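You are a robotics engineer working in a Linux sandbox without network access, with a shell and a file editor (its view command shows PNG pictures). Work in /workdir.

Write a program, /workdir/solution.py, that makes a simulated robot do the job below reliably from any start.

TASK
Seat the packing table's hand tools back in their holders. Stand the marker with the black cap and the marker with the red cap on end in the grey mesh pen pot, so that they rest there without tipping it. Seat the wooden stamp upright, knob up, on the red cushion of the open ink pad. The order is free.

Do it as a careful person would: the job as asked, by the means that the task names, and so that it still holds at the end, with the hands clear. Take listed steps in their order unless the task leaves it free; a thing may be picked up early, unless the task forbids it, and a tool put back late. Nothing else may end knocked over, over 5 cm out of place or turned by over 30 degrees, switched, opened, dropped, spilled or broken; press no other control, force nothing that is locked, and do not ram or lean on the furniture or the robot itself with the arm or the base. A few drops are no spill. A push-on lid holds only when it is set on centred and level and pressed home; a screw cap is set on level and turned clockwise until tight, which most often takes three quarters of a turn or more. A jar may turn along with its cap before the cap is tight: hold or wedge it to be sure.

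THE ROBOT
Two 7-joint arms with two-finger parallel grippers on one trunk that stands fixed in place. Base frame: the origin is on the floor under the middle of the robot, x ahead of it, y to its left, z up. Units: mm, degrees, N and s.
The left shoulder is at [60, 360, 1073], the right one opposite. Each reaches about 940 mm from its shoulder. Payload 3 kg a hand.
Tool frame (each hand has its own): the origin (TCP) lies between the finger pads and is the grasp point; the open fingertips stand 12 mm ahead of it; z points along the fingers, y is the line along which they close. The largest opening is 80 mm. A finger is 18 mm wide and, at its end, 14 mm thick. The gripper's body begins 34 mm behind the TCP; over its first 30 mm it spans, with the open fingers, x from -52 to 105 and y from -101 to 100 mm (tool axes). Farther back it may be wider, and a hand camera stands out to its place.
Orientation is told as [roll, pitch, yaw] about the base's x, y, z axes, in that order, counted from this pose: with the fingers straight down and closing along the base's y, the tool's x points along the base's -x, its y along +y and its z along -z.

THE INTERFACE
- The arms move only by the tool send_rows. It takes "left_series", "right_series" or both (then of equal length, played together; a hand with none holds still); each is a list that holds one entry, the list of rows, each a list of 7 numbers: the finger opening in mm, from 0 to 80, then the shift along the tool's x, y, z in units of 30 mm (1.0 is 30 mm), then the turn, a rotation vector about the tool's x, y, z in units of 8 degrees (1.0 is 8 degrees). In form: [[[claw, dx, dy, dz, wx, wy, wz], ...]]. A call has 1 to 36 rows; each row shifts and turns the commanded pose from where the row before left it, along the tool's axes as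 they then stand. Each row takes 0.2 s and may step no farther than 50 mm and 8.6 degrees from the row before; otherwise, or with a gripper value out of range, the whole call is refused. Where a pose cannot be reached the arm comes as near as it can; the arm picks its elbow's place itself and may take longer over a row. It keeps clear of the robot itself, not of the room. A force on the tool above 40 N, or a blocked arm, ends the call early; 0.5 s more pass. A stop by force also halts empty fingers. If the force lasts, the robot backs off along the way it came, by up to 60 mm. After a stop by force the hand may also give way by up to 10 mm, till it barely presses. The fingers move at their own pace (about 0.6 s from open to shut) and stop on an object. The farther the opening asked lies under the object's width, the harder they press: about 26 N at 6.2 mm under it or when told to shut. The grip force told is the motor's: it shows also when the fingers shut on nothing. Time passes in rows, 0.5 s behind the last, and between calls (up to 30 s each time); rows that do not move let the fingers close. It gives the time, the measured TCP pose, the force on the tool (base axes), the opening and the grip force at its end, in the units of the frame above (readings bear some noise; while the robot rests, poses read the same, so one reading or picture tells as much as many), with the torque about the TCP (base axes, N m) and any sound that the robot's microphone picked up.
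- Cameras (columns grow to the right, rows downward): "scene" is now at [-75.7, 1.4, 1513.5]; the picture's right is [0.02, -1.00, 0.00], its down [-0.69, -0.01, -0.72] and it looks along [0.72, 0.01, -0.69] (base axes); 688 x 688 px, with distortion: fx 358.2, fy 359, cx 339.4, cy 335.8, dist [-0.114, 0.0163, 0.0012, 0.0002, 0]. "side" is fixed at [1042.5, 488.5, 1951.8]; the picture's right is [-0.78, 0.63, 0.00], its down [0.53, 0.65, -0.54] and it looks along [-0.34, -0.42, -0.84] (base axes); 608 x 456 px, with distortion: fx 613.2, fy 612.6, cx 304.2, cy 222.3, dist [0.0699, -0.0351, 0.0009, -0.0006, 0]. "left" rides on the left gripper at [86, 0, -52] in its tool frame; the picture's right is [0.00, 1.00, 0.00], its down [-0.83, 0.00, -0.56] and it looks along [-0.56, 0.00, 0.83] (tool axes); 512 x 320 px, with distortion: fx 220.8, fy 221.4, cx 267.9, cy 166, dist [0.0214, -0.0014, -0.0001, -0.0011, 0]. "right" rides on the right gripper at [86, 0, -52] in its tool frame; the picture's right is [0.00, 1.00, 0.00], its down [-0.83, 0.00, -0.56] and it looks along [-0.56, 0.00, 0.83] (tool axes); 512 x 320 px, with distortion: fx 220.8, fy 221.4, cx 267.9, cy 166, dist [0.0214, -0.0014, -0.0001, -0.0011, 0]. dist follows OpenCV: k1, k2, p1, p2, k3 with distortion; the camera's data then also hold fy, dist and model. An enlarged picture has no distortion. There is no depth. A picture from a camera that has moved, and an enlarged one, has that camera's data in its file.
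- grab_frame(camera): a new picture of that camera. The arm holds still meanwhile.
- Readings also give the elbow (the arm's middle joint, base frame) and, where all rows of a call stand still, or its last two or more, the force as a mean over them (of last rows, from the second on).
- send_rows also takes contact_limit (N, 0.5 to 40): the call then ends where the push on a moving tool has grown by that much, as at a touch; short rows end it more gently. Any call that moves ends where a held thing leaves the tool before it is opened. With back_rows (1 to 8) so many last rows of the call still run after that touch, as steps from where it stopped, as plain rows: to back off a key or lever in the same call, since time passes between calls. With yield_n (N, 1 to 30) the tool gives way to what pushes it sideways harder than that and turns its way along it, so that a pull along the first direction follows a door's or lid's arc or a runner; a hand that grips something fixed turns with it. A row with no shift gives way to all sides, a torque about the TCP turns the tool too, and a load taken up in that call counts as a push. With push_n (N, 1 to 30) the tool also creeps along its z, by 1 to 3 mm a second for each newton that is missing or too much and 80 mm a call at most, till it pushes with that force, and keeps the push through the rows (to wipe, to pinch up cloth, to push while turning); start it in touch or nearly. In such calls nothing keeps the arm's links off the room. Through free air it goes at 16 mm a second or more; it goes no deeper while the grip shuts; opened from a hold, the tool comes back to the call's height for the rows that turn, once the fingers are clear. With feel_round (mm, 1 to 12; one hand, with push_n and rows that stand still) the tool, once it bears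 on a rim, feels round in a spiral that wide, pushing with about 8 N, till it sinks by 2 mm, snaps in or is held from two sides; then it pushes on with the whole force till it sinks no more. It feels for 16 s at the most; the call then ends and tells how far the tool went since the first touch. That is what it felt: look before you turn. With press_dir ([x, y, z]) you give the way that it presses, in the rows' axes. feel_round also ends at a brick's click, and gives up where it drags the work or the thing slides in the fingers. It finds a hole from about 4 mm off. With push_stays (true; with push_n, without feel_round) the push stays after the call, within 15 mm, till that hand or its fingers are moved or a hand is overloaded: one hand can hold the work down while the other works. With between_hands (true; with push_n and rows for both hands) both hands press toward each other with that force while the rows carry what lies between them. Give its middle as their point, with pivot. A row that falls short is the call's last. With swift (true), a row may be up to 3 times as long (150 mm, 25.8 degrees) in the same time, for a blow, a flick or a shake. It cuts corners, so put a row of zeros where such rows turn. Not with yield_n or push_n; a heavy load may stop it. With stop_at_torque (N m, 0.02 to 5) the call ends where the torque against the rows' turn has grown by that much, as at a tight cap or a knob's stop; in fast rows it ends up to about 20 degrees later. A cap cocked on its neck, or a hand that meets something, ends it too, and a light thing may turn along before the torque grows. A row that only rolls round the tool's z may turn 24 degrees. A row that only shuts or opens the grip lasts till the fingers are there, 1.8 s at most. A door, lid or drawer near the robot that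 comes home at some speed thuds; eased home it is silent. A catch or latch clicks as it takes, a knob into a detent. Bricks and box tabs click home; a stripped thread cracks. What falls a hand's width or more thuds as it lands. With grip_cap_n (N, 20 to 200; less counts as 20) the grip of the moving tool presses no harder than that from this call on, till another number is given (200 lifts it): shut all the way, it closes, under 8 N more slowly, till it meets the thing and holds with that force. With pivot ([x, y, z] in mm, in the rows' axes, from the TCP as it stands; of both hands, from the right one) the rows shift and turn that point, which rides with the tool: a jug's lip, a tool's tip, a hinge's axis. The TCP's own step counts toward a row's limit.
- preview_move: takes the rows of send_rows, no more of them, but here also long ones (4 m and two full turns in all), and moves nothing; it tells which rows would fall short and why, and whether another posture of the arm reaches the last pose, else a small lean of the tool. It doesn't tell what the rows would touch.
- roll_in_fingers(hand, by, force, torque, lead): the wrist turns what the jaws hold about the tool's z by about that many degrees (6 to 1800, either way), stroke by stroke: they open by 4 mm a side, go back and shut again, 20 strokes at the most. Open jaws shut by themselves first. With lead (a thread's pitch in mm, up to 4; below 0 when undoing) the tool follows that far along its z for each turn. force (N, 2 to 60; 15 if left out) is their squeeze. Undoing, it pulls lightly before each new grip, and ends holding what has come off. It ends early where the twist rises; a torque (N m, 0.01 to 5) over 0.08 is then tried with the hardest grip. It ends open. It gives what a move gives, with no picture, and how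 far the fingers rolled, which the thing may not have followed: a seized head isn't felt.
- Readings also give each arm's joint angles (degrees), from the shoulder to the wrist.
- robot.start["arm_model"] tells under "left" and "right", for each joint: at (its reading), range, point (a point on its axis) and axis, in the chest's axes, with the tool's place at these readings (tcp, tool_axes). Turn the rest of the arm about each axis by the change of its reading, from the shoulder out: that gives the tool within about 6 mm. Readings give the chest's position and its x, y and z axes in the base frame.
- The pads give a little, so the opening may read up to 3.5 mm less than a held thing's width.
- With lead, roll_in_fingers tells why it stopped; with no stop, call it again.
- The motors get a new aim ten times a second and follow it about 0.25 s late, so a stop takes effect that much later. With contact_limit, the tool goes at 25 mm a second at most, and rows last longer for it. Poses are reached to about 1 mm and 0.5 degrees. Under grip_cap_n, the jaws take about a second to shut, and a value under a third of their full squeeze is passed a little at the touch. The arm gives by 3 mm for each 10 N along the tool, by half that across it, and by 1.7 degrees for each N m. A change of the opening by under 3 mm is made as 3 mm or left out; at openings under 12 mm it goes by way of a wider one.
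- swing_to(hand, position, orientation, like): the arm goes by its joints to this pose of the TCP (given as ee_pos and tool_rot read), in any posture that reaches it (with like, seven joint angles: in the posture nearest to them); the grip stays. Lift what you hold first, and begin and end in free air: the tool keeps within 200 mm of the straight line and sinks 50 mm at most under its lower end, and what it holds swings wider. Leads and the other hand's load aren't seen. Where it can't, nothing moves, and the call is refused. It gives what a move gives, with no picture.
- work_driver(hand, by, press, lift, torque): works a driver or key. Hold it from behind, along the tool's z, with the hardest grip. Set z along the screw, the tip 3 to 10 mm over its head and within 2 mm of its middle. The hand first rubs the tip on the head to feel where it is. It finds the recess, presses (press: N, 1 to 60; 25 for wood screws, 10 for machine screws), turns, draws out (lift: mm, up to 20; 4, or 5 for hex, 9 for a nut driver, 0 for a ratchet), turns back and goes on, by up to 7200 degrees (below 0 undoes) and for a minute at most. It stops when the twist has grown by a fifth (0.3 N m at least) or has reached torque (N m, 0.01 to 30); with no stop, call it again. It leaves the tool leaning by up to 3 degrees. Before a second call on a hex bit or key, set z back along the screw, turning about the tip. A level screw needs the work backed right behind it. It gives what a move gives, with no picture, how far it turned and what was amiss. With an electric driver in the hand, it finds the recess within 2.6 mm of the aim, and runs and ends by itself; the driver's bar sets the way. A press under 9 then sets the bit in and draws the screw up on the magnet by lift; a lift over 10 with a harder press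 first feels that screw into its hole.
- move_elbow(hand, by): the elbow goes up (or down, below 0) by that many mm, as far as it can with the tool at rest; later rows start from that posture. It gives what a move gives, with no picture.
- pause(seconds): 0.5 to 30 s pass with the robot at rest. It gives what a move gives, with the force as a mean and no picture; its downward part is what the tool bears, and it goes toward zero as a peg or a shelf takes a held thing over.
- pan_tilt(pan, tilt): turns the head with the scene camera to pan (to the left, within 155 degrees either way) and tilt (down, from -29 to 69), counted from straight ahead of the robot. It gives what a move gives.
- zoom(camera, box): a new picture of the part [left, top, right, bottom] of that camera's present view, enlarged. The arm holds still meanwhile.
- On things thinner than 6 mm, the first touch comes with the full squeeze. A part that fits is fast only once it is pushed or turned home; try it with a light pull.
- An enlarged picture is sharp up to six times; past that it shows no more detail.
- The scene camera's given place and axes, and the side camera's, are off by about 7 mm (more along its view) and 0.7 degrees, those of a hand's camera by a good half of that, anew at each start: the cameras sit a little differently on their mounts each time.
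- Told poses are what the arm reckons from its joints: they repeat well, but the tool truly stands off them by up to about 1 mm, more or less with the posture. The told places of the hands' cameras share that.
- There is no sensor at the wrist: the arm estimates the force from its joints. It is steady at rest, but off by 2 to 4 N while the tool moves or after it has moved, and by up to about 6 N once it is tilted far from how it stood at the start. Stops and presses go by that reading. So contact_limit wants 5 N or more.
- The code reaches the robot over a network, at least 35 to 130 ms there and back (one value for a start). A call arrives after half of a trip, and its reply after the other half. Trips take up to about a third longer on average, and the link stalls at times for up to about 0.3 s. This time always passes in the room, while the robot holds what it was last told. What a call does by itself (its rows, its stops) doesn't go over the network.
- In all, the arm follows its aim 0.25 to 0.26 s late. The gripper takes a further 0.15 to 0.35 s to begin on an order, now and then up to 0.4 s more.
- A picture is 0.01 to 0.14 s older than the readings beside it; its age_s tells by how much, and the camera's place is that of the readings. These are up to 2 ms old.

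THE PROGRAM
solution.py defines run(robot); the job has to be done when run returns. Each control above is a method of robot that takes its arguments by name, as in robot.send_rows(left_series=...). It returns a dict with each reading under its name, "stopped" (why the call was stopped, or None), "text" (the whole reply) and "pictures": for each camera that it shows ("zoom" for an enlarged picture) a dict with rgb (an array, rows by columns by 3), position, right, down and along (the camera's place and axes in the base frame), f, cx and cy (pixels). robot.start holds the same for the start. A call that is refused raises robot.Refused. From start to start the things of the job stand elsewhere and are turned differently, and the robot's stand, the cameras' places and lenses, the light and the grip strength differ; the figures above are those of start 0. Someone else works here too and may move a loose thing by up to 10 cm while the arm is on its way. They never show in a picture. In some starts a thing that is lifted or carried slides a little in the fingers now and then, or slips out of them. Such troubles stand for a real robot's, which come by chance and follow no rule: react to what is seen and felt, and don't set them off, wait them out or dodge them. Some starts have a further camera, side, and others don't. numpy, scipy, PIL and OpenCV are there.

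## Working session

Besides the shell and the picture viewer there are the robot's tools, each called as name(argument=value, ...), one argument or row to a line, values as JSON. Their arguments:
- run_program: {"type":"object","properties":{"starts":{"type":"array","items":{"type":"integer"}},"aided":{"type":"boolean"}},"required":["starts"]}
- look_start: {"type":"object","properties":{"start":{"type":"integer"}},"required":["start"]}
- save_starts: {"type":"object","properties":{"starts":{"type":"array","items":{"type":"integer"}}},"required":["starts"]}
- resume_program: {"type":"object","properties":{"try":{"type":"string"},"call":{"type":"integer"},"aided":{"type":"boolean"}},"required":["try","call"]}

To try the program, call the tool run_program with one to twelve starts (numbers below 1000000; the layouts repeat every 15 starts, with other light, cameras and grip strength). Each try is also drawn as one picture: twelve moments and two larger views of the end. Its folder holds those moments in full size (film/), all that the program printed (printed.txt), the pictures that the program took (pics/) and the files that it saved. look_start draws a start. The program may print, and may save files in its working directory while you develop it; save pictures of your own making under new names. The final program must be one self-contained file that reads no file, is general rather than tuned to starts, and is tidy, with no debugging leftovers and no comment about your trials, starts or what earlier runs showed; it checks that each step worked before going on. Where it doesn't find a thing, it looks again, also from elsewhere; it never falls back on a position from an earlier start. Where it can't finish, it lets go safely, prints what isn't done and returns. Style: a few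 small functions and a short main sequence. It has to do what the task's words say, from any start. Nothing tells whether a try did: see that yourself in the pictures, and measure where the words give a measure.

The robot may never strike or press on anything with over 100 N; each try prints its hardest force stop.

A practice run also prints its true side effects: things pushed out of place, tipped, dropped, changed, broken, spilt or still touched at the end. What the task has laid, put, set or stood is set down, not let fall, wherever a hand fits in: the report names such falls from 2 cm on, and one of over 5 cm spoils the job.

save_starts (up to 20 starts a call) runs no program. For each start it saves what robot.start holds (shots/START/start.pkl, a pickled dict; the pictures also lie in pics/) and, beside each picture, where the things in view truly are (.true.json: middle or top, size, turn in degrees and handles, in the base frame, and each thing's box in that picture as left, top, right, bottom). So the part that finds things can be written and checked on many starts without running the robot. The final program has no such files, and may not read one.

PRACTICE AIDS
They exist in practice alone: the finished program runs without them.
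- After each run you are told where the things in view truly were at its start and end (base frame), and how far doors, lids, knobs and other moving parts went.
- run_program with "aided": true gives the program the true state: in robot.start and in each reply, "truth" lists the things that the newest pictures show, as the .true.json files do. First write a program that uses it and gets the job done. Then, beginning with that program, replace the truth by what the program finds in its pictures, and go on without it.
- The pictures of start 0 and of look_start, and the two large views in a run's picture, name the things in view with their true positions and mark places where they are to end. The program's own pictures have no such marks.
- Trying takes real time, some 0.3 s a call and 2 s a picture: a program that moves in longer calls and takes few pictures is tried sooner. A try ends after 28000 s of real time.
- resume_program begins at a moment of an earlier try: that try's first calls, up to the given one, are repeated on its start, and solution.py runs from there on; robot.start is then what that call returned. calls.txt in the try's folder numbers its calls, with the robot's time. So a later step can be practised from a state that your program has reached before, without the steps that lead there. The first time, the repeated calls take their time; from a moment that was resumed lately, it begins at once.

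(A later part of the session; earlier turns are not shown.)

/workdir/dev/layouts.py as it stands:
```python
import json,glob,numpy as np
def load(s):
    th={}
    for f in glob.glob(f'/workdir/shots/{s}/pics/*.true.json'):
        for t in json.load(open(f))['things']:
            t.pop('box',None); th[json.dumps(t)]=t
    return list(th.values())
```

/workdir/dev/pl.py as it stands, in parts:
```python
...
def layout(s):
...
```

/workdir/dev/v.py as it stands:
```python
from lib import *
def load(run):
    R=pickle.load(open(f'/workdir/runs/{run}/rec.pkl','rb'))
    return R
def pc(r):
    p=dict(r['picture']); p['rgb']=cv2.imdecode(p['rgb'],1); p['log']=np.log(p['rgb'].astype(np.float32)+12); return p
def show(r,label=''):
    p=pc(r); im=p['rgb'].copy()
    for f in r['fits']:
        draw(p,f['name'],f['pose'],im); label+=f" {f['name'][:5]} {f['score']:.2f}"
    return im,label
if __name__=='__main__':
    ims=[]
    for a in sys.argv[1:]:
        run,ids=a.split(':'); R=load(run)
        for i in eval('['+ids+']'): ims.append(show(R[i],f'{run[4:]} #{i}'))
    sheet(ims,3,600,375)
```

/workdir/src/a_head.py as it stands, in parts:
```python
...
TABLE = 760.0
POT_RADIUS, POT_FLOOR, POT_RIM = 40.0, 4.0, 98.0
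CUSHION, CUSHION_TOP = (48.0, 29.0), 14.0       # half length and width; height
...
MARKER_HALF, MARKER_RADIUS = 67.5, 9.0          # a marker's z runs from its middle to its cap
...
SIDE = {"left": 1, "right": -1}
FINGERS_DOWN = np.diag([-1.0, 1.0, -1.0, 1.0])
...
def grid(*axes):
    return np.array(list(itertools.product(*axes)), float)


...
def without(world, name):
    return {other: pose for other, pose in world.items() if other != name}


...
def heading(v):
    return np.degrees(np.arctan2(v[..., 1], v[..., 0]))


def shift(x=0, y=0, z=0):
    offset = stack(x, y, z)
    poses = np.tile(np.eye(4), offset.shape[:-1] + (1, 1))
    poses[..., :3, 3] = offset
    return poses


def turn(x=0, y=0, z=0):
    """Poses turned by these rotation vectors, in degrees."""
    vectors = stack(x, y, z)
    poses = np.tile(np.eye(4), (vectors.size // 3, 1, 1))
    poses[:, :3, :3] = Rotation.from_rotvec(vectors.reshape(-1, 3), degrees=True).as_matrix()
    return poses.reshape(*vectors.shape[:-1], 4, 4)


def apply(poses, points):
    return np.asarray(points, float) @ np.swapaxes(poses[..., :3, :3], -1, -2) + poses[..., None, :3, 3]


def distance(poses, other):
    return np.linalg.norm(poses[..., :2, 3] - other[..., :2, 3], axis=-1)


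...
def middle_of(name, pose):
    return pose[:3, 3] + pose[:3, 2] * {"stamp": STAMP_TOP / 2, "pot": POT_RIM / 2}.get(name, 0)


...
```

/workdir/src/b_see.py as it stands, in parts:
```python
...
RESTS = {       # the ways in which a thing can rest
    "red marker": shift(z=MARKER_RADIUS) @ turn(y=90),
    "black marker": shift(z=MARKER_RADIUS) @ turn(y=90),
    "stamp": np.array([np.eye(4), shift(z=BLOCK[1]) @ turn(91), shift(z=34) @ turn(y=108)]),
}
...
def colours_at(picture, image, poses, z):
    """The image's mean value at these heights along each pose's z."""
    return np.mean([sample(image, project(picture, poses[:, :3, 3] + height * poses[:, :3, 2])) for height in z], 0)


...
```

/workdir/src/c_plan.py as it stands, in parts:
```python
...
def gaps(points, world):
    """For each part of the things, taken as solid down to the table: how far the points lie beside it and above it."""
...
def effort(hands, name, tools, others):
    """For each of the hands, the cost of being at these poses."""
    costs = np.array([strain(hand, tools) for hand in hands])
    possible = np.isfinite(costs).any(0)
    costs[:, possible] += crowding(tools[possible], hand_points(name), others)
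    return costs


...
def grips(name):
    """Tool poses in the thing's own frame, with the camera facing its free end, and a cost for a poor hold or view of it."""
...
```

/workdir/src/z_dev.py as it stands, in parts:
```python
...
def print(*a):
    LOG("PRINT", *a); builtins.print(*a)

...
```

View /workdir/dev/a.png

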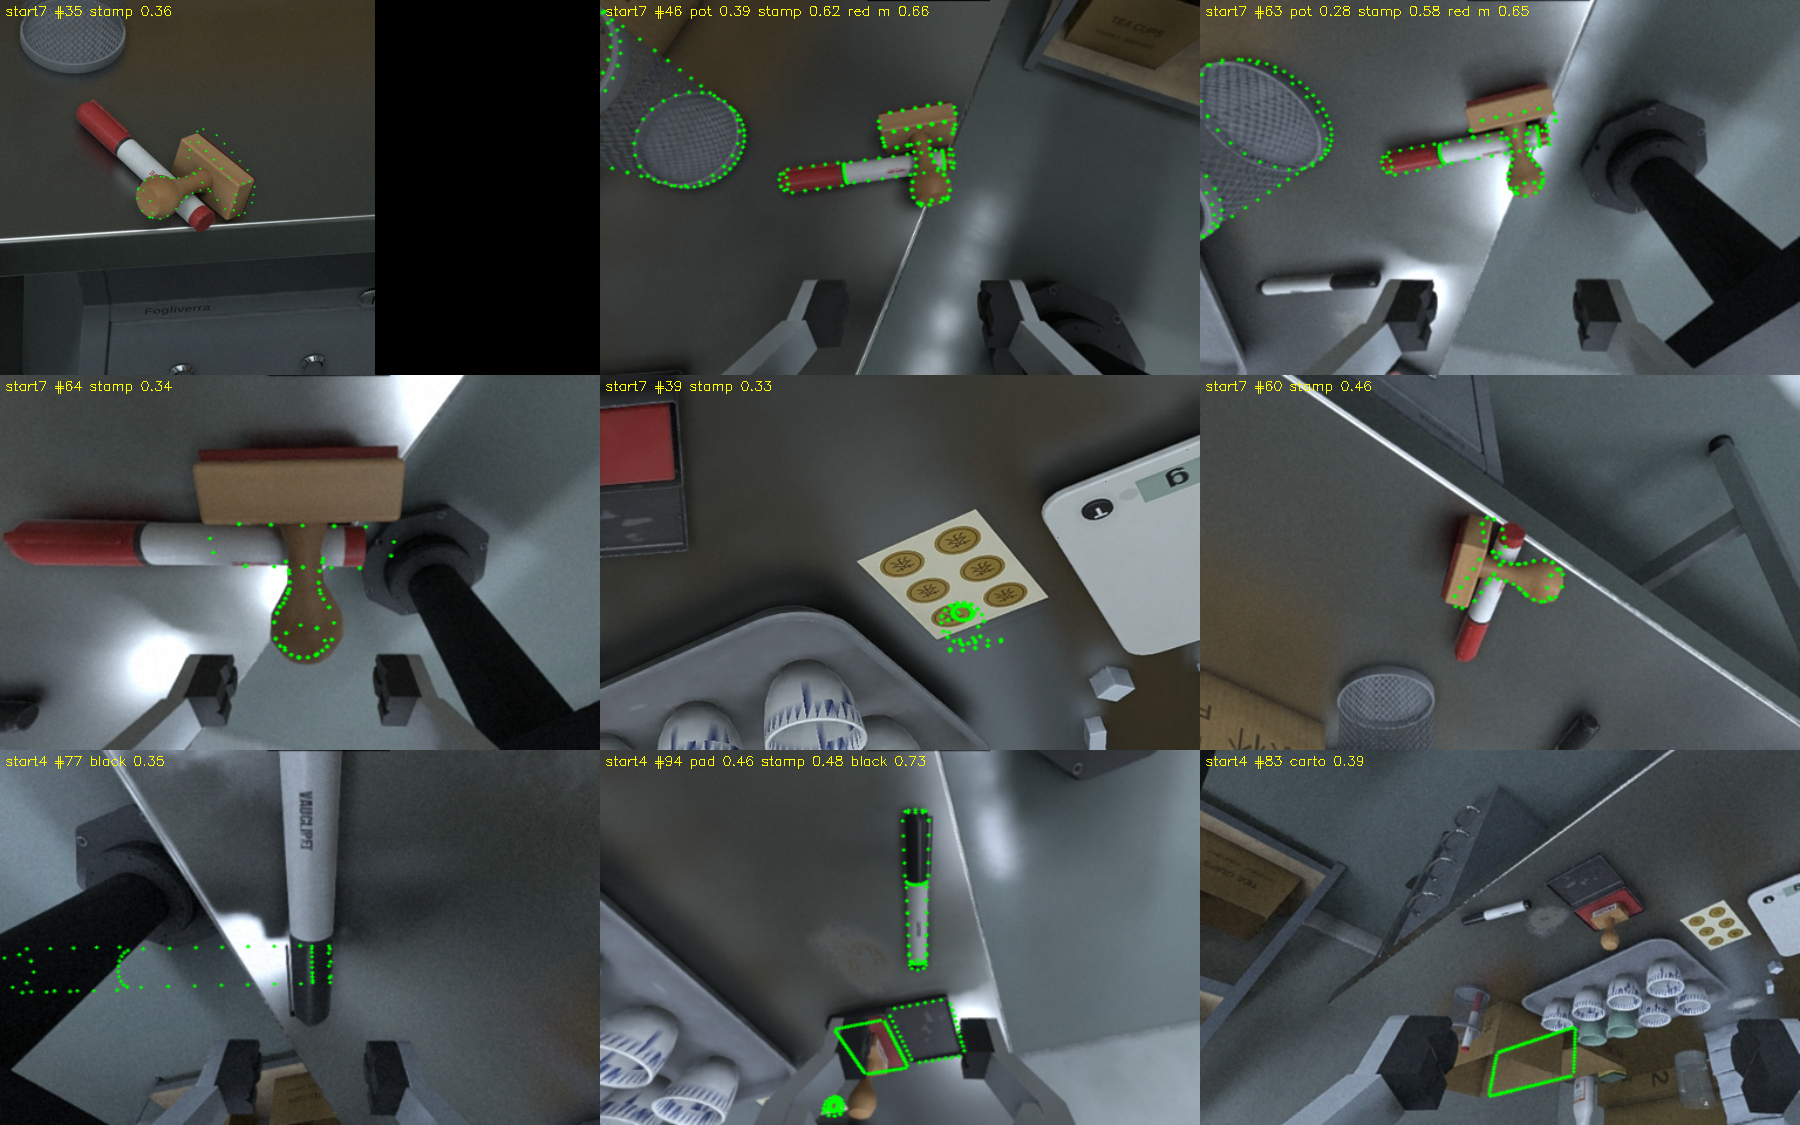

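```bash
cd /workdir/dev && cat > col.py <<'EOF'
from v import *
rows=[]
for f in sorted(glob.glob('/workdir/runs/0*/rec.pkl')):
    run=f.split('/')[-2]
    for i,r in enumerate(load(run)):
        for x in r['fits']:
            if x['name']=='stamp' and x['about'] is None:
                ts=[np.array(t['centre']) for t in r['truth'] if t['name']=='inspection stamp']
                e=np.linalg.norm(middle_of('stamp',x['pose'])-ts[0]) if ts else -1
                if x['score']<.25: continue
                p=pc(r)
                c=[colours_at(p,p['log'],x['pose'][None],z)[0] for z in ((10,14,18),(35,42,49),(58,64,70))]
                med=np.median(p['log'][::4,::4].reshape(-1,3),0)
                rows.append((run,i,r['camera'],x['score'],e,[(a[0]-a[1],a[1]-a[2]) for a in c],(med[0]-med[1],med[1]-med[2])))
good=np.array([r[5] for r in rows if 0<=r[4]<20]).reshape(-1,6)
np.set_printoptions(precision=2)
print(len(good)); print(np.percentile(good,[0,2,10,50,90,98,100],0))
print('scores true',np.percentile([r[3] for r in rows if 0<=r[4]<20],[0,5,25,50,75,100]))
for r in rows:
    if not 0<=r[4]<20: print(r[0],r[1],r[2],round(r[3],2),round(r[4]),np.ravel(r[5]))
EOF
python col.py
```

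```text
114
[[0.15 0.13 0.08 0.1  0.   0.  ]
 [0.18 0.18 0.18 0.19 0.04 0.04]
 [0.19 0.26 0.19 0.25 0.16 0.24]
 [0.22 0.31 0.23 0.32 0.2  0.29]
 [0.25 0.34 0.26 0.37 0.23 0.33]
 [0.26 0.36 0.27 0.38 0.26 0.34]
 [0.28 0.39 0.28 0.38 0.27 0.36]]
scores true [0.28 0.37 0.47 0.55 0.61 0.67]
009_start0 3 scene 0.56 32 [0.23 0.31 0.26 0.34 0.2  0.29]
009_start0 8 scene 0.57 31 [0.23 0.32 0.26 0.32 0.19 0.29]
009_start3 3 scene 0.55 20 [0.24 0.3  0.25 0.32 0.19 0.28]
009_start3 3 scene 0.55 20 [0.24 0.3  0.25 0.32 0.19 0.28]
009_start3 7 left 0.46 246 [ 0.8  -0.02  0.86 -0.01  0.82 -0.03]
009_start3 7 left 0.46 246 [ 0.8  -0.02  0.86 -0.01  0.82 -0.03]
009_start3 16 scene 0.43 21 [0.23 0.3  0.25 0.33 0.2  0.28]
009_start3 17 scene 0.44 21 [0.24 0.29 0.25 0.32 0.2  0.28]
009_start3 18 left 0.33 236 [ 0.93  0.    0.86 -0.    0.83 -0.01]
009_start3 19 left 0.34 236 [ 0.91 -0.04  0.86  0.01  0.86 -0.01]
009_start3 36 left 0.47 246 [ 0.83 -0.01  0.9  -0.03  0.84 -0.05]
009_start3 47 left 0.33 237 [ 0.92 -0.03  0.87 -0.03  0.82 -0.02]
009_start3 65 left 0.46 247 [ 0.82 -0.01  0.86 -0.02  0.85 -0.04]
009_start3 77 left 0.33 237 [ 0.9  -0.01  0.86  0.02  0.87 -0.01]
010_start4 3 scene 0.59 21 [0.22 0.29 0.22 0.32 0.17 0.25]
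010_start4 7 scene 0.53 21 [0.22 0.3  0.23 0.31 0.15 0.26]
010_start4 76 left 0.27 197 [-0.08 -0.09 -0.01 -0.   -0.02 -0.  ]
010_start4 94 right 0.48 150 [0.1  0.37 0.12 0.44 0.11 0.38]
010_start7 37 left 0.46 628 [0.08 0.34 0.14 0.58 0.06 0.31]
010_start7 39 left 0.33 671 [0.04 0.31 0.12 0.53 0.09 0.4 ]
010_start7 41 right 0.48 564 [0.02 0.21 0.03 0.28 0.03 0.26]
010_start7 43 right 0.34 612 [0.12 0.36 0.11 0.4  0.09 0.38]
010_start7 55 left 0.45 629 [0.08 0.33 0.14 0.54 0.06 0.31]
010_start7 56 left 0.29 32 [0.19 0.27 0.24 0.36 0.21 0.31]
010_start7 57 left 0.32 670 [0.05 0.28 0.12 0.53 0.09 0.39]
010_start7 74 left 0.45 629 [0.07 0.33 0.16 0.57 0.07 0.31]
010_start7 75 left 0.3 30 [0.2  0.28 0.25 0.36 0.21 0.29]
010_start7 76 left 0.37 658 [0.08 0.38 0.13 0.58 0.1  0.41]
010_start7 92 left 0.44 629 [0.09 0.32 0.15 0.55 0.06 0.3 ]
010_start7 93 left 0.29 30 [0.19 0.28 0.24 0.37 0.21 0.29]
010_start7 94 left 0.37 658 [0.07 0.36 0.13 0.52 0.09 0.4 ]
010_start7 120 right 0.37 43 [0.04 0.06 0.19 0.25 0.18 0.26]
```

```bash
cd /workdir/dev && cat > cover.py <<'EOF'
from pl import *
import pl
def trial(k):
    rnd=np.random.default_rng(k); w=layout(k%15)
    w['stamp']=w['pad']@shift(z=CUSHION_TOP)
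    w['red marker']=shift(*w['pot'][:3,3])@shift(16,0,POT_FLOOR+MARKER_HALF)
    o=without(w,'black marker')
    while True:
        # dropped near the pot
        x,y=w['pot'][:2,3]+rnd.normal(0,100,2)
        P=shift(x,y,TABLE)@turn(z=rnd.uniform(0,360))@RESTS['black marker']
        pts=apply(P,grid([0],[0],np.linspace(-60,60,9)))
        if x<w['carton'][0,3]-275 or x>w['carton'][0,3]-10: continue
        g=[(b.min()) for i,(n,b,a) in enumerate(gaps(pts,o))]
        names=[n for n,b,a in gaps(pts,o)]
        g=[v for j,(v,n) in enumerate(zip(g,names)) if not (n=='carton' and j==len(g)-2)]
        if min(g)>3: break
    w['black marker']=P
    return k,w
def cover(k):
    k,w=trial(k); n='black marker'; o=without(w,n); holds=grips(n)[0]; res=[]
    def ok(H): return np.isfinite(effort(SIDE,n,w[n]@H,o)).any()
    def skew(H,a):
        T=w[n]@H; return np.linalg.inv(w[n])@shift(*T[:,:3,3].T)@turn(z=a)@shift(*-T[:,:3,3].T)@T
    res.append(ok(holds))
    res.append(res[-1] or ok(skew(holds,25)) or ok(skew(holds,-25)))
    res.append(res[-1] or ok(skew(holds,45)) or ok(skew(holds,-45)))
    flip,spot,lean=grid((0,180),(-56,-49,-25,0,25,49,56),(45,55,70,90)).T
    ft=12*np.sin(np.radians(lean))+9*np.cos(np.radians(lean))
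    H=turn(flip)@shift(MARKER_RADIUS-ft-1,0,spot)@turn(y=-lean)@FINGERS_DOWN
    res.append(res[0] or ok(H))
    res.append(res[-1] or ok(skew(H,25)) or ok(skew(H,-25)))
    res.append(res[-1] or ok(skew(H,45)) or ok(skew(H,-45)))
    return res+[*(w[n][:2,3]),w['carton'][0,3],distance(w[n],w['pot']),heading(w[n][:3,2])]
if __name__=='__main__':
    R=np.array([cover(k) for k in range(600)],float)
    np.set_printoptions(precision=2); print(R[:,:6].mean(0))
    np.set_printoptions(precision=0); print(R[R[:,5]==0][:,6:])
EOF
time python cover.py
```

```text
[0.8  0.88 0.92 0.82 0.88 0.92]
[[ 778. -137.  815.   60.   -6.]
 [ 803.  127.  865.  132.  -19.]
 [ 832.   57.  865.  102. -128.]
 [ 742. -314.  815.  126.   87.]
 [ 815.  -94.  865.  108.  -51.]
 [ 820.   63.  865.   72.    7.]
 [ 714. -337.  815.   68. -163.]
 [ 782.   26.  865.   61.   45.]
 [ 751. -263.  815.   90.  -75.]
 [ 837.   16.  865.   79.  100.]
 [ 745.   -0.  865.   59.  170.]
 [ 811. -199.  915.   71.  -73.]
 [ 837.  -23.  865.   62. -128.]
 [ 820.  -99.  865.   97.  138.]
 [ 741. -286.  815.   98.  127.]
 [ 849. -209.  865.  193.  -92.]
 [ 719. -250.  815.   67.  -62.]
 [ 851. -188.  865.  175.  -98.]
 [ 775.   -4.  865.   75.  169.]
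 [ 735.  -15.  865.   68.  -88.]
 [ 784.   32.  865.   59. -137.]
 [ 868.   -5.  915.   62.  -22.]
 [ 774.  -71.  865.   78. -123.]
 [ 789.   64.  865.   60.  115.]
 [ 851.    5.  865.   56.  -83.]
 [ 894. -256.  915.  119.   90.]
 [ 812.  108.  865.  102.   50.]
 [ 841.   87.  865.  102.   95.]
 [ 840.  -86.  865.   87.  -94.]
 [ 821.   46.  865.   92.  -37.]
 [ 850.  -31.  865.  107.   82.]
 [ 762. -313.  815.  100. -121.]
 [ 782.  -78.  865.   69.   45.]
 [ 830. -214.  865.   52.  112.]
 [ 807. -102.  865.  114.   87.]
 [ 885.   -8.  915.  140.   37.]
 [ 774. -391.  815.  149.  -81.]
 [ 853.  129.  915.   74.   26.]
 [ 833. -406.  865.  263.  -77.]
 [ 846.   95.  865.  122.  176.]
 [ 848.  140.  915.   86.   45.]
 [ 795.  -70.  865.   80.  144.]
 [ 746.  -33.  865.   58.   99.]
 [ 834. -255.  865.  270.  110.]
 [ 798.  -11.  915.   86.   98.]
 [ 797. -363.  865.  128.  -39.]
 [ 829. -100.  865.  118.  111.]
 [ 852.  -37.  865.   64.   73.]
 [ 840.  -16.  865.  131.    8.]
 [ 746. -184.  865.   61.  -74.]
 [ 847.   32.  865.   67.  -71.]]
real	0m6.629s
user	0m6.492s
sys	0m0.133s
```

```bash
cd /workdir && for r in runs/009* runs/010*; do echo $r; grep -E 'fit.*(pot|pad) ' $r/log.txt | awk '$4!="f=221" && $4!="f=220"' | grep -v 'f=6[0-9][0-9] ' | awk '{c=$3" "$5; if(!(c in n)||n[c]<4){n[c]++; print "   ",$0}}' | cut -c1-110; grep -E 'fit.* f=22[0-9] pot' $r/log.txt; done 2>&1 | head -170
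```

```text
runs/009_start0
        fit #6 scene f=2803 pad 0.56 [683. 288. 774.] slant 0 err [ 9. 35.  0.]
        fit #7 scene f=2829 pot 0.53 [743.  89. 809.] slant 0 err 
        fit #13 left f=833 pad 0.85 [673. 255. 774.] slant 0 err [-1.  2.  0.]
        fit #14 left f=998 pot 0.71 [730.  56. 809.] slant 0 err 
        fit #22 scene f=2762 pad 0.49 [673. 261. 774.] slant 0 err [-1.  8.  0.]
        fit #23 scene f=2806 pot 0.55 [734.  59. 809.] slant 0 err 
        fit #35 scene f=2750 pad 0.64 [673. 256. 774.] slant 0 err [-1.  2.  0.]
        fit #36 scene f=2793 pot 0.55 [734.  59. 809.] slant 0 err 
        fit #48 scene f=2750 pad 0.64 [673. 256. 774.] slant 0 err [-1.  2.  0.]
        fit #49 scene f=2796 pot 0.50 [734.  59. 809.] slant 0 err 
    fit #40 right f=221 pot 0.26 [731.  53. 809.] slant 0 err [ 1. -4.  0.]
    fit #43 right f=221 pot 0.47 [735.  55. 809.] slant 0 err [ 5. -2.  0.]
    fit #66 left f=221 pot 0.37 [729.  58. 809.] slant 0 err [-1.  1.  0.]
runs/009_start3
        fit #14 scene f=2767 pad 0.83 [664. 219. 774.] slant 0 err [-11.  -6.   0.]
        fit #15 scene f=2681 pot 0.63 [658. -21. 809.] slant 0 err 
        fit #25 left f=864 pad 0.90 [674. 228. 774.] slant 0 err [-1.  3.  0.]
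        fit #26 right f=1011 pot 0.70 [673. -14. 809.] slant 0 err 
        fit #42 scene f=2786 pad 0.73 [675. 228. 774.] slant 0 err [0. 3. 0.]
        fit #43 scene f=2701 pot 0.65 [667. -16. 809.] slant 0 err 
        fit #72 scene f=2808 pad 0.72 [675. 228. 774.] slant 0 err [0. 3. 0.]
        fit #73 scene f=2727 pot 0.62 [667. -16. 809.] slant 0 err 
        fit #95 scene f=2808 pad 0.72 [675. 228. 774.] slant 0 err [0. 3. 0.]
        fit #96 scene f=2719 pot 0.63 [667. -16. 809.] slant 0 err 
    fit #51 left f=221 pot 0.62 [667. -16. 809.] slant 0 err [-0.  2.  0.]
    fit #54 left f=221 pot 0.47 [669. -20. 809.] slant 0 err [ 2. -2.  0.]
    fit #57 left f=221 pot 0.26 [554. -33. 809.] slant 0 err [-113.  -15.    0.]
    fit #59 left f=221 pot 0.26 [675. -20. 809.] slant 0 err [ 8. -2.  0.]
    fit #124 left f=221 pot 0.52 [667. -18. 809.] slant 0 err [-0. -0.  0.]
    fit #127 left f=221 pot 0.42 [668. -21. 809.] slant 0 err [ 1. -3.  0.]
    fit #149 right f=221 pot 0.35 [669. -18. 809.] slant 0 err [2. 0. 0.]
runs/010_start1
        fit #5 scene f=2837 pad 0.78 [700. 276. 774.] slant 0 err [ 6. -3.  0.]
        fit #6 scene f=3074 pot 0.50 [860.  47. 809.] slant 0 err 
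        fit #12 left f=856 pad 0.83 [695. 277. 774.] slant 0 err [ 1. -2.  0.]
        fit #13 left f=1148 pot 0.65 [859.  46. 809.] slant 0 err 
        fit #21 scene f=2829 pad 0.78 [695. 276. 774.] slant 0 err [ 1. -3.  0.]
        fit #22 scene f=3057 pot 0.53 [855.  48. 809.] slant 0 err 
        fit #34 scene f=2812 pad 0.79 [695. 276. 774.] slant 0 err [ 1. -3.  0.]
        fit #35 scene f=3048 pot 0.50 [855.  48. 809.] slant 0 err 
        fit #47 scene f=2812 pad 0.65 [695. 276. 774.] slant 0 err [ 1. -3.  0.]
        fit #48 scene f=3051 pot 0.51 [855.  48. 809.] slant 0 err 
    fit #26 left f=221 pot 0.38 [849.  56. 809.] slant 0 err [-4.  1.  0.]
    fit #29 left f=221 pot 0.59 [854.  54. 809.] slant 0 err [ 1. -1.  0.]
    fit #65 right f=221 pot 0.54 [854.  54. 809.] slant 0 err [ 1. -1.  0.]
runs/010_start2
        fit #5 scene f=2834 pad 0.87 [700. 280. 774.] slant 0 err [12.  0.  0.]
        fit #6 scene f=2944 pot 0.59 [798.  55. 809.] slant 0 err 
        fit #12 left f=861 pad 0.83 [688. 278. 774.] slant 0 err [-0. -2.  0.]
        fit #13 left f=1088 pot 0.71 [785.  47. 809.] slant 0 err 
        fit #21 scene f=2841 pad 0.85 [687. 275. 774.] slant 0 err [-1. -5.  0.]
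        fit #22 scene f=2948 pot 0.57 [785.  51. 809.] slant 0 err 
        fit #34 scene f=2821 pad 0.72 [686. 275. 774.] slant 0 err [-2. -5.  0.]
        fit #35 scene f=2926 pot 0.58 [785.  51. 809.] slant 0 err 
        fit #46 scene f=2821 pad 0.73 [687. 276. 774.] slant 0 err [-1. -4.  0.]
        fit #47 scene f=2926 pot 0.58 [785.  51. 809.] slant 0 err 
    fit #39 right f=221 pot 0.26 [785.  53. 809.] slant 0 err [ 2. -0.  0.]
    fit #42 right f=221 pot 0.58 [785.  54. 809.] slant 0 err [2. 1. 0.]
    fit #65 right f=221 pot 0.56 [786.  53. 809.] slant 0 err [ 3. -0.  0.]
runs/010_start4
        fit #5 scene f=2809 pad 0.81 [689. 283. 774.] slant 0 err [-18.  16.   0.]
        fit #6 scene f=2846 pot 0.57 [ 731. -178.  809.] slant 0 err 
        fit #12 left f=833 pad 0.84 [711. 263. 774.] slant 0 err [ 4. -4.  0.]
        fit #13 right f=925 pot 0.69 [ 750. -185.  809.] slant 0 err 
        fit #29 scene f=2719 pad 0.86 [710. 265. 774.] slant 0 err [ 3. -2.  0.]
        fit #30 scene f=2773 pot 0.69 [ 750. -189.  809.] slant 0 err 
        fit #50 scene f=2764 pad 0.73 [709. 265. 774.] slant 0 err [ 2. -2.  0.]
        fit #51 scene f=2809 pot 0.69 [ 750. -189.  809.] slant 0 err 
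        fit #71 scene f=2767 pad 0.74 [710. 265. 774.] slant 0 err [ 3. -2.  0.]
        fit #72 scene f=2809 pot 0.63 [ 750. -189.  809.] slant 0 err 
    fit #55 left f=221 pot 0.17 [ 742. -190.  809.] slant 0 err [-4. -2.  0.]
    fit #58 left f=221 pot 0.46 [ 750. -188.  809.] slant 0 err [4. 0. 0.]
    fit #133 right f=221 pot 0.58 [ 749. -189.  809.] slant 0 err [ 3. -1.  0.]
runs/010_start5
        fit #5 scene f=2699 pad 0.84 [628. 245. 774.] slant 0 err [ 9. -1.  0.]
        fit #6 scene f=2794 pot 0.67 [ 683. -288.  809.] slant 0 err [18.  1.  0.]
        fit #12 left f=823 pad 0.83 [622. 247. 774.] slant 0 err [3. 1. 0.]
        fit #13 right f=784 pot 0.72 [ 664. -289.  809.] slant 0 err [-1.  0.  0.]
        fit #21 scene f=2718 pad 0.80 [621. 244. 774.] slant 0 err [ 2. -2.  0.]
        fit #22 scene f=2814 pot 0.67 [ 667. -290.  809.] slant 0 err [ 2. -1.  0.]
        fit #34 scene f=2708 pad 0.80 [621. 244. 774.] slant 0 err [ 2. -2.  0.]
        fit #35 scene f=2787 pot 0.58 [ 666. -290.  809.] slant 0 err [ 1. -1.  0.]
        fit #47 scene f=2705 pad 0.64 [622. 244. 774.] slant 0 err [ 3. -2.  0.]
        fit #48 scene f=2787 pot 0.59 [ 666. -290.  809.] slant 0 err [ 1. -1.  0.]
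    fit #29 right f=221 pot 0.76 [ 668. -290.  809.] slant 0 err [ 3. -1.  0.]
    fit #39 right f=221 pot 0.53 [ 665. -302.  809.] slant 0 err [ -0. -13.   0.]
    fit #52 right f=221 pot 0.41 [ 667. -289.  809.] slant 0 err [2. 0. 0.]
    fit #65 right f=221 pot 0.58 [ 665. -294.  809.] slant 0 err [ 0. -2.  0.]
runs/010_start6
        fit #6 scene f=2714 pad 0.86 [636. 212. 774.] slant 0 err [-18.  -7.   0.]
        fit #7 scene f=2940 pot 0.62 [ 767. -240.  809.] slant 0 err 
        fit #13 left f=851 pad 0.81 [653. 218. 774.] slant 0 err [-1. -1.  0.]
        fit #14 right f=903 pot 0.71 [ 781. -235.  809.] slant 0 err 
        fit #22 scene f=2699 pad 0.83 [651. 218. 774.] slant 0 err [-3. -1.  0.]
        fit #23 scene f=2925 pot 0.62 [ 782. -237.  809.] slant 0 err 
        fit #35 scene f=2733 pad 0.72 [652. 218. 774.] slant 0 err [-2. -2.  0.]
        fit #36 scene f=2951 pot 0.60 [ 782. -238.  809.] slant 0 err 
        fit #53 scene f=2731 pad 0.71 [653. 219. 774.] slant 0 err [-1. -1.  0.]
        fit #54 scene f=2951 pot 0.61 [ 782. -237.  809.] slant 0 err 
    fit #40 left f=221 pot 0.29 [ 780. -236.  809.] slant 0 err [-2. -1.  0.]
    fit #58 right f=221 pot 0.12 [ 783. -234.  809.] slant 0 err [1. 1. 0.]
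    fit #61 right f=221 pot 0.58 [ 782. -235.  809.] slant 0 err [ 0. -0.  0.]
    fit #82 right f=221 pot 0.59 [ 783. -234.  809.] slant 0 err [1. 1. 0.]
runs/010_start7
        fit #5 scene f=2767 pad 0.65 [666. 286. 774.] slant 0 err [5. 7. 0.]
        fit #6 scene f=2989 pot 0.52 [ 806. -146.  809.] slant 0 err 
        fit #12 left f=823 pad 0.84 [661. 280. 774.] slant 0 err [0. 1. 0.]
        fit #13 right f=1001 pot 0.63 [ 794. -145.  809.] slant 0 err 
        fit #21 scene f=2751 pad 0.75 [661. 281. 774.] slant 0 err [-0.  2.  0.]
        fit #22 scene f=2973 pot 0.56 [ 797. -146.  809.] slant 0 err 
        fit #32 scene f=2738 pad 0.75 [661. 281. 774.] slant 0 err [-0.  2.  0.]
        fit #33 scene f=2955 pot 0.58 [ 798. -146.  809.] slant 0 err 
        fit #50 scene f=2738 pad 0.75 [660. 281. 774.] slant 0 err [-1.  2.  0.]
        fit #51 scene f=2958 pot 0.59 [ 797. -146.  809.] slant 0 err 
    fit #46 left f=221 pot 0.39 [ 793. -146.  809.] slant 0 err [-1.  0.  0.]
    fit #63 right f=221 pot 0.28 [ 791. -150.  809.] slant 0 err [-3. -4.  0.]
    fit #82 right f=221 pot 0.30 [ 794. -145.  809.] slant 0 err [0. 1. 0.]
    fit #100 right f=221 pot 0.37 [ 796. -146.  809.] slant 0 err [2. 0. 0.]
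    fit #110 right f=221 pot 0.08 [ 791. -143.  809.] slant 0 err [-3.  3.  0.]
    fit #120 right f=221 pot 0.22 [747. -32. 809.] slant 0 err [-47. 114.   0.]
    fit #130 right f=221 pot 0.27 [ 796. -147.  809.] slant 0 err [ 2. -1.  0.]
    fit #133 right f=221 pot 0.57 [ 796. -145.  809.] slant 0 err [2. 1. 0.]
    fit #143 left f=221 pot 0.38 [ 799. -148.  809.] slant 0 err [ 5. -2.  0.]
    fit #156 left f=221 pot 0.45 [ 794. -145.  809.] slant 0 err [0. 1. 0.]
    fit #159 left f=221 pot 0.63 [ 795. -147.  809.] slant 0 err [ 1. -1.  0.]
```

```bash
cd /workdir && cut -c1-200 runs/010_start5/log.txt | sed -n '/STEP red marker right final/,$p' | head -40; grep -n 'SURVEY' runs/010_start5/log.txt | cut -c1-330; cd dev; python v.py 010_start5:39,64,65,66,70,73,74
```

```text
PRINT STEP red marker right final [631. -41. 775.  -1. -45. 179.] [ 645. -299.  880.   32.  -32.   45.]
   send_rows right 31  t 171.4 [579.5, -38.2, 868.6] [-0.1, 45.2, 179.1] w 37.9 [   1.   28.   33.  124. -110.   35.  -54.]  
    fit #62 right f=221 red marker 0.78 [678. -39. 769.] slant 90 err [0. 0. 0.]
   send_rows right 2  t 173.1 [629.3, -39.1, 868.7] [0.0, 44.9, -179.3] w 37.9 [   0.   33.   31.  116. -109.   32.  -61.]  
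   send_rows right 4 8 t 175.8 [629.3, -39.4, 815.4] [0.0, 45.0, -179.8] w 37.9 [   2.   40.   30.  113. -116.   35.  -55.]  
    fit #63 right f=221 red marker 0.79 [678. -40. 769.] slant 90 err [ 0. -1.  0.]
   send_rows right 1  t 177.2 [629.4, -39.5, 815.3] [0.0, 45.0, -179.8] w 37.9 [   2.   40.   30.  113. -116.   35.  -55.]  
   send_rows right 3 8 t 179.3 [630.0, -40.3, 775.9] [0.0, 45.0, -179.3] w 37.9 [   3.   45.   29.  110. -121.   36.  -52.]  
   send_rows right 1  t 180.6 [629.9, -40.2, 775.8] [0.0, 45.0, -179.3] w 19.2 [   3.   45.   29.  110. -121.   36.  -52.]  
   send_rows right 36  t 188.4 [576.4, -279.4, 1008.1] [0.0, -17.8, 45.5] w 19.2 [-101.   16.  108.  139.   -8.   32.  -34.]  
    fit #64 right f=221 red marker HELD 0.65 [ 565. -290.  964.] slant 27 err [-0.  1.  2.]
    fit #65 right f=221 pot 0.58 [ 665. -294.  809.] slant 0 err [ 0. -2.  0.]
    fit #65 right f=221 black marker 0.61 [ 678. -279.  828.] slant 18 err [7. 9. 3.]
   send_rows right 8  t 192.6 [654.0, -313.1, 1023.1] [0.5, -45.0, 44.6] w 19.2 [-83.  35.  85. 136.  -2.  10. -52.]  
    fit #66 right f=221 red marker HELD 0.66 [ 658. -307.  976.] slant 0 err [-1.  2.  1.]
   send_rows right 7  t 195.1 [654.0, -313.5, 1023.0] [1.1, -44.6, 44.1] w 19.2 [-83.  35.  85. 136.  -1.  11. -52.]  
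   send_rows right 1  t 195.9 [653.2, -313.4, 1022.6] [0.6, -44.8, 44.5] w 19.2 [-83.  35.  85. 136.  -2.  10. -52.]  
   send_rows right 11 6 t 202.6 [653.5, -312.7, 879.5] [0.5, -44.9, 44.5] w 19.2 [-63.  47.  61. 135.  -6.  -5. -59.] stopped in row 11 (right hand): the force on the tool changed by as much as was as
   send_rows right 1  t 203.8 [653.5, -312.7, 879.5] [0.6, -44.9, 44.5] w 38.2 [-63.  47.  61. 135.  -6.  -5. -59.]  
   send_rows right 5  t 205.3 [654.5, -312.5, 1029.4] [0.6, -44.8, 44.4] w 38.2 [-84.  35.  86. 136.  -3.  11. -50.]  
   send_rows right 1  t 207.0 [654.5, -312.7, 1029.4] [1.1, -44.5, 44.1] w 79.5 [-84.  35.  86. 135.  -3.  12. -50.]  
   swing_to right 0  t 210.3 [430.1, -469.9, 1130.0] [-0.3, -12.1, 40.1] w 79.5 [-13. -35.  -6. 145.   7.  64. -62.]  
    fit #69 scene f=1355 carton 0.44 [ 817. -332.  760.] slant 0 err 
    fit #70 scene f=2708 pad 0.65 [622. 245. 774.] slant 0 err [ 3. -1.  0.]
    fit #71 scene f=2787 pot 0.55 [ 666. -294.  809.] slant 0 err [ 1. -2.  0.]
    fit #72 scene f=2616 stamp 0.55 [623. 242. 812.] slant 0 err [ 3. -2. -0.]
    fit #73 scene f=2728 red marker 0.71 [ 657. -308.  832.] slant 0 err [-1.  0.  1.]
    fit #74 scene f=2767 black marker 0.55 [ 680. -289.  823.] slant 30 err [ 4. -2. -3.]
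SURVEY {'carton': ([817.0, -332.0, 760.0], 0), 'pad': ([622.0, 245.0, 760.0], 0), 'pot': ([666.0, -294.0, 809.0], 0), 'stamp': ([623.0, 242.0, 812.0], 0), 'red marker': ([657.0, -308.0, 832.0], 0), 'b
PRINT Done: both markers stand in the pot and the stamp sits on the pad.
21:SURVEY {'carton': ([835.0, -330.0, 760.0], 0), 'pad': ([628.0, 245.0, 760.0], 0), 'pot': ([683.0, -288.0, 809.0], 0), 'stamp': ([612.0, -444.0, 798.0], 0), 'red marker': ([709.0, -389.0, 769.0], 90), 'black marker': ([738.0, 147.0, 769.0], 90)} real 43
33:SURVEY {'carton': ([817.0, -333.0, 760.0], 0), 'pad': ([621.0, 244.0, 760.0], 0), 'pot': ([667.0, -290.0, 809.0], 0), 'stamp': ([593.0, -446.0, 798.0], 0), 'red marker': ([690.0, -391.0, 769.0], 90), 'black marker': ([729.0, 144.0, 769.0], 90)} real 70
62:SURVEY {'carton': ([817.0, -332.0, 760.0], 0), 'pad': ([621.0, 244.0, 760.0], 0), 'pot': ([666.0, -290.0, 809.0], 0), 'stamp': ([593.0, -445.0, 798.0], 0), 'red marker': ([690.0, -391.0, 769.0], 90), 'black marker': ([683.0, -291.0, 833.0], 0)} real 119
93:SURVEY {'carton': ([817.0, -333.0, 760.0], 0), 'pad': ([622.0, 244.0, 760.0], 0), 'pot': ([666.0, -290.0, 809.0], 0), 'stamp': ([623.0, 242.0, 812.0], 0), 'red marker': ([690.0, -391.0, 769.0], 90), 'black marker': ([683.0, -291.0, 833.0], 0)} real 171
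118:SURVEY {'carton': ([817.0, -332.0, 760.0], 0), 'pad': ([622.0, 245.0, 760.0], 0), 'pot': ([666.0, -294.0, 809.0], 0), 'stamp': ([623.0, 242.0, 812.0], 0), 'red marker': ([680.0, -41.0, 769.0], 90), 'black marker': ([674.0, -290.0, 821.0], 32)} real 204
147:SURVEY {'carton': ([817.0, -332.0, 760.0], 0), 'pad': ([622.0, 245.0, 760.0], 0), 'pot': ([666.0, -294.0, 809.0], 0), 'stamp': ([623.0, 242.0, 812.0], 0), 'red marker': ([657.0, -308.0, 832.0], 0), 'black marker': ([680.0, -289.0, 823.0], 30)} real 248
```

View /workdir/dev/a.png

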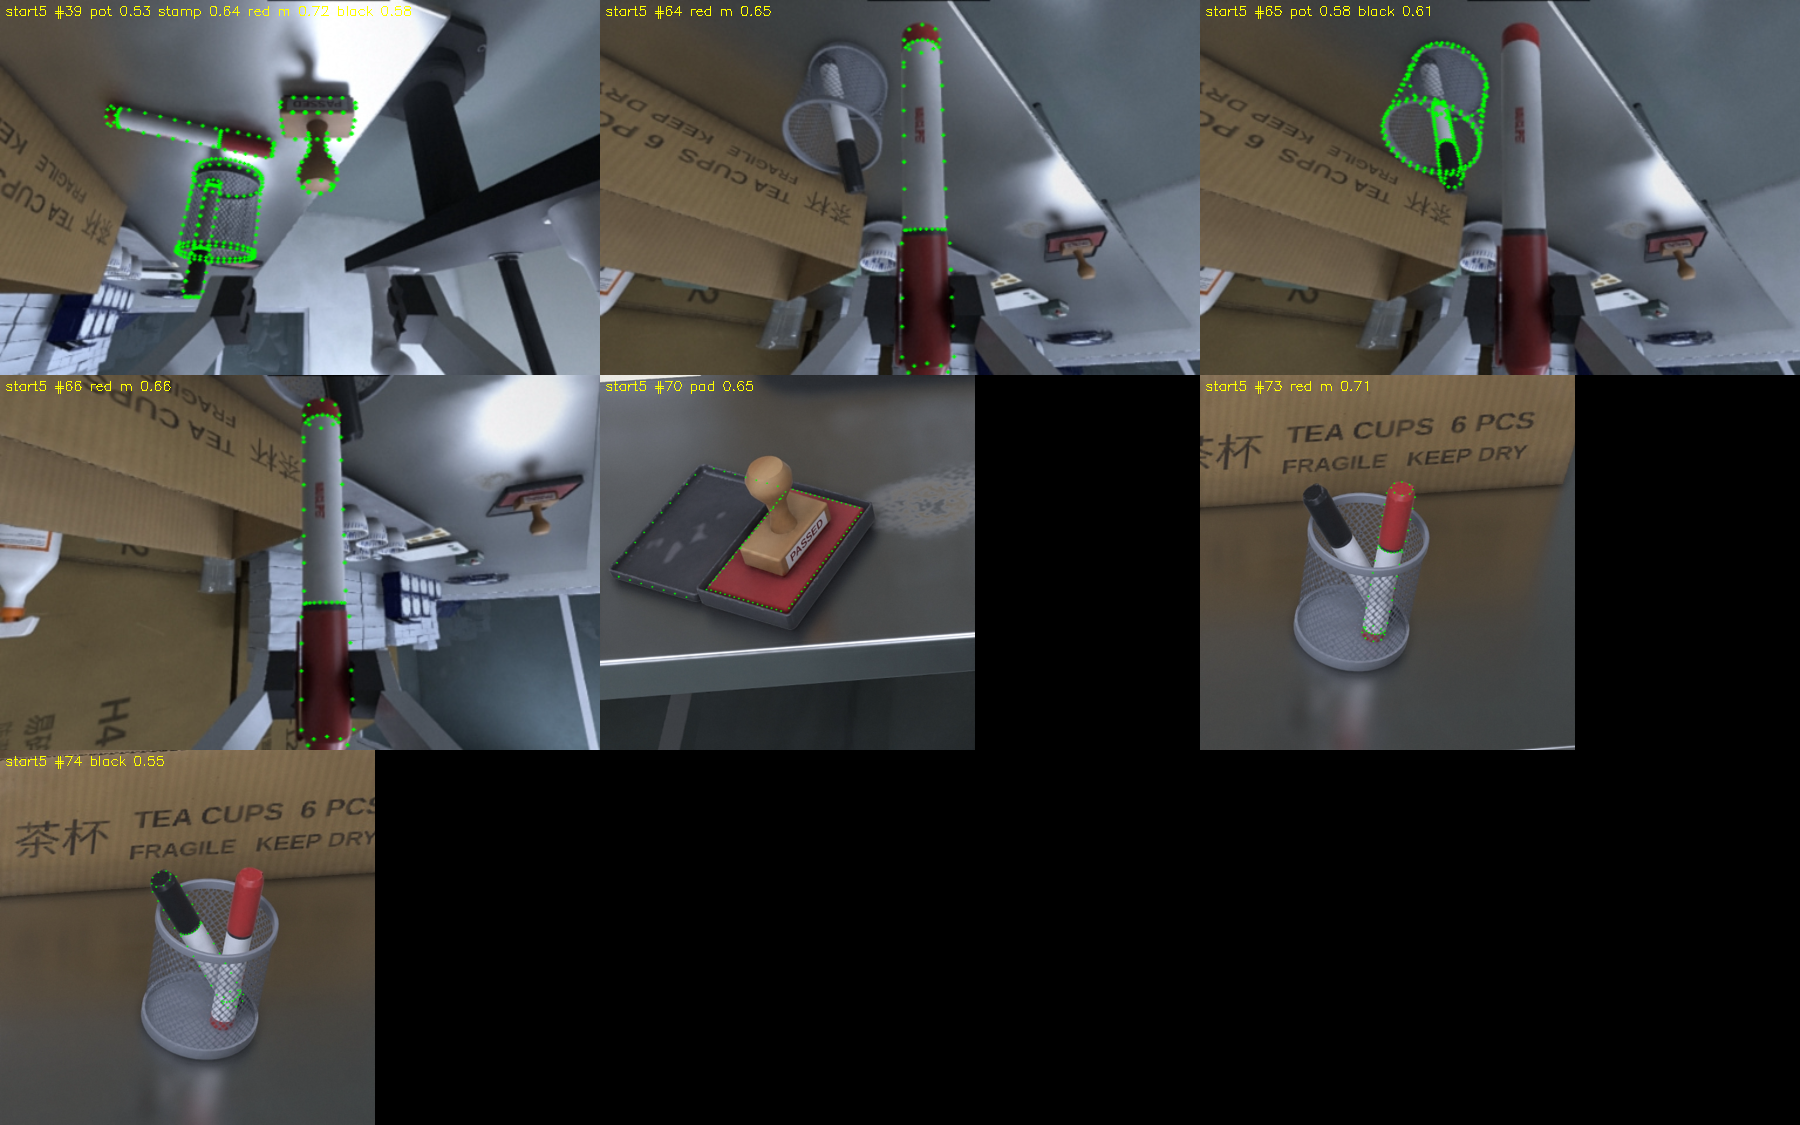

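```bash
cd /workdir && cut -c1-200 runs/010_start5/log.txt | sed -n '94,112p'; cd dev; python - <<'EOF'
from v import *
R=load('010_start5')
for i in range(50,62):
    print(i,R[i]['time'],[(t['name'],t.get('centre',t.get('top')),t.get('tilt')) for t in R[i]['truth'] if t['name'] in('pen pot','marker pen')])
EOF
python v.py 010_start5:52,53; ls ../runs/010_start5/film
```

```text
PRINT STEP red marker right relay [ 739. -394.  773.    0.    0.   -4.] [728. -40. 773.   0.   0.   0.]
   send_rows right 13  t 130.6 [690.3, -392.0, 907.8] [-0.1, 0.1, -4.0] w 37.6 [ -8.  26.   5. 109.  -3.  46.   3.]  
    fit #52 right f=221 pot 0.41 [ 667. -289.  809.] slant 0 err [2. 0. 0.]
    fit #52 right f=221 red marker 0.77 [ 691. -390.  769.] slant 90 err [ 0. -1.  0.]
    fit #52 right f=221 black marker 0.44 [ 692. -397.  769.] slant 90 err [ 1. -8.  0.]
   send_rows right 2  t 133.6 [740.3, -393.5, 908.7] [-0.1, 0.2, -3.5] w 37.6 [-7. 34.  5. 95. -4. 52.  3.]  
   send_rows right 7 8 t 138.0 [740.2, -394.3, 812.4] [-0.1, 0.1, -3.5] w 37.6 [-7. 43.  4. 95. -4. 42.  3.]  
    fit #53 right f=221 red marker 0.60 [ 692. -390.  769.] slant 90 err [ 1. -1.  0.]
   send_rows right 1  t 139.6 [740.6, -393.3, 813.3] [-0.1, -0.4, -4.1] w 37.6 [-6. 43.  4. 96. -4. 42.  4.]  
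   send_rows right 3 8 t 141.8 [740.2, -393.3, 772.8] [0.0, 0.1, -4.0] w 37.6 [-6. 47.  4. 94. -4. 39.  4.]  
   send_rows right 1  t 142.9 [740.0, -393.3, 772.5] [-0.1, 0.1, -4.0] w 15.4 [-6. 47.  4. 94. -4. 39.  4.]  
   send_rows right 18  t 147.1 [728.0, -40.8, 799.6] [0.4, 0.0, -0.2] w 15.4 [19. 55.  9. 76. -9. 50. 30.]  
   send_rows right 1  t 147.9 [727.8, -39.2, 800.1] [-0.1, 0.0, -0.1] w 15.4 [19. 55.  9. 75. -9. 51. 30.]  
   send_rows right 3 6 t 150.1 [726.9, -39.1, 772.4] [0.0, 0.0, -0.1] w 15.4 [20. 58.  8. 74. -9. 49. 30.] stopped in row 3 (right hand): the force on the tool changed by as much as was asked; the  
   send_rows right 1  t 151.2 [727.3, -40.3, 772.5] [-0.1, 0.1, -0.1] w 38.5 [20. 58.  8. 74. -9. 49. 30.]  
   send_rows right 8  t 153.4 [727.6, -40.2, 1029.9] [-0.1, 0.3, -0.1] w 38.5 [19. 39. 10. 68. -6. 74. 29.]  
   send_rows right 1  t 155.3 [727.5, -40.0, 1030.3] [-0.1, 0.2, -0.1] w 80.0 [19. 39. 10. 68. -6. 74. 29.]  
   swing_to right 0  t 158.2 [429.6, -470.1, 1129.4] [-0.1, -12.0, 39.8] w 80.0 [-13. -35.  -7. 145.   7.  64. -61.]  
    fit #56 scene f=1356 carton 0.45 [ 817. -332.  760.] slant 0 err 
50 None [('marker pen', [684.0, -289.0, 831.0], 90), ('pen pot', [665.0, -289.0, 764.0], None), ('marker pen', [691.0, -389.0, 769.0], 0), ('pen pot', [665.0, -289.0, 809.0], 0)]
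51 None [('marker pen', [684.0, -289.0, 831.0], 90), ('pen pot', [665.0, -289.0, 764.0], None), ('marker pen', [691.0, -389.0, 769.0], 0), ('pen pot', [665.0, -289.0, 809.0], 0)]
52 None [('marker pen', [684.0, -289.0, 831.0], 90), ('pen pot', [665.0, -289.0, 764.0], None), ('marker pen', [691.0, -389.0, 769.0], 0), ('pen pot', [665.0, -289.0, 809.0], 0)]
53 None [('marker pen', [684.0, -289.0, 831.0], 90), ('pen pot', [665.0, -289.0, 764.0], None), ('marker pen', [691.0, -389.0, 769.0], 0), ('pen pot', [665.0, -289.0, 809.0], 0)]
54 None [('marker pen', [671.0, -288.0, 825.0], 58), ('pen pot', [665.0, -292.0, 764.0], None), ('marker pen', [678.0, -39.0, 769.0], 0), ('pen pot', [665.0, -292.0, 809.0], 0)]
55 None [('marker pen', [671.0, -288.0, 825.0], 58), ('pen pot', [665.0, -292.0, 764.0], None), ('marker pen', [678.0, -39.0, 769.0], 0), ('pen pot', [665.0, -292.0, 809.0], 0)]
56 None [('marker pen', [671.0, -288.0, 825.0], 58), ('pen pot', [665.0, -292.0, 764.0], None), ('marker pen', [678.0, -39.0, 769.0], 0), ('pen pot', [665.0, -292.0, 809.0], 0)]
57 None [('marker pen', [671.0, -288.0, 825.0], 58), ('pen pot', [665.0, -292.0, 764.0], None), ('marker pen', [678.0, -39.0, 769.0], 0), ('pen pot', [665.0, -292.0, 809.0], 0)]
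58 None [('marker pen', [671.0, -288.0, 825.0], 58), ('pen pot', [665.0, -292.0, 764.0], None), ('marker pen', [678.0, -39.0, 769.0], 0), ('pen pot', [665.0, -292.0, 809.0], 0)]
59 None [('marker pen', [671.0, -288.0, 825.0], 58), ('pen pot', [665.0, -292.0, 764.0], None), ('marker pen', [678.0, -39.0, 769.0], 0), ('pen pot', [665.0, -292.0, 809.0], 0)]
60 None [('marker pen', [671.0, -288.0, 825.0], 58), ('pen pot', [665.0, -292.0, 764.0], None), ('marker pen', [678.0, -39.0, 769.0], 0), ('pen pot', [665.0, -292.0, 809.0], 0)]
61 None [('marker pen', [671.0, -288.0, 825.0], 58), ('pen pot', [665.0, -292.0, 764.0], None), ('marker pen', [678.0, -39.0, 769.0], 0), ('pen pot', [665.0, -292.0, 809.0], 0)]
00_0s.png
01_18s.png
02_26s.png
03_46s.png
04_66s.png
05_84s.png
06_98s.png
07_121s.png
08_138s.png
09_158s.png
10_193s.png
11_215s.png
```

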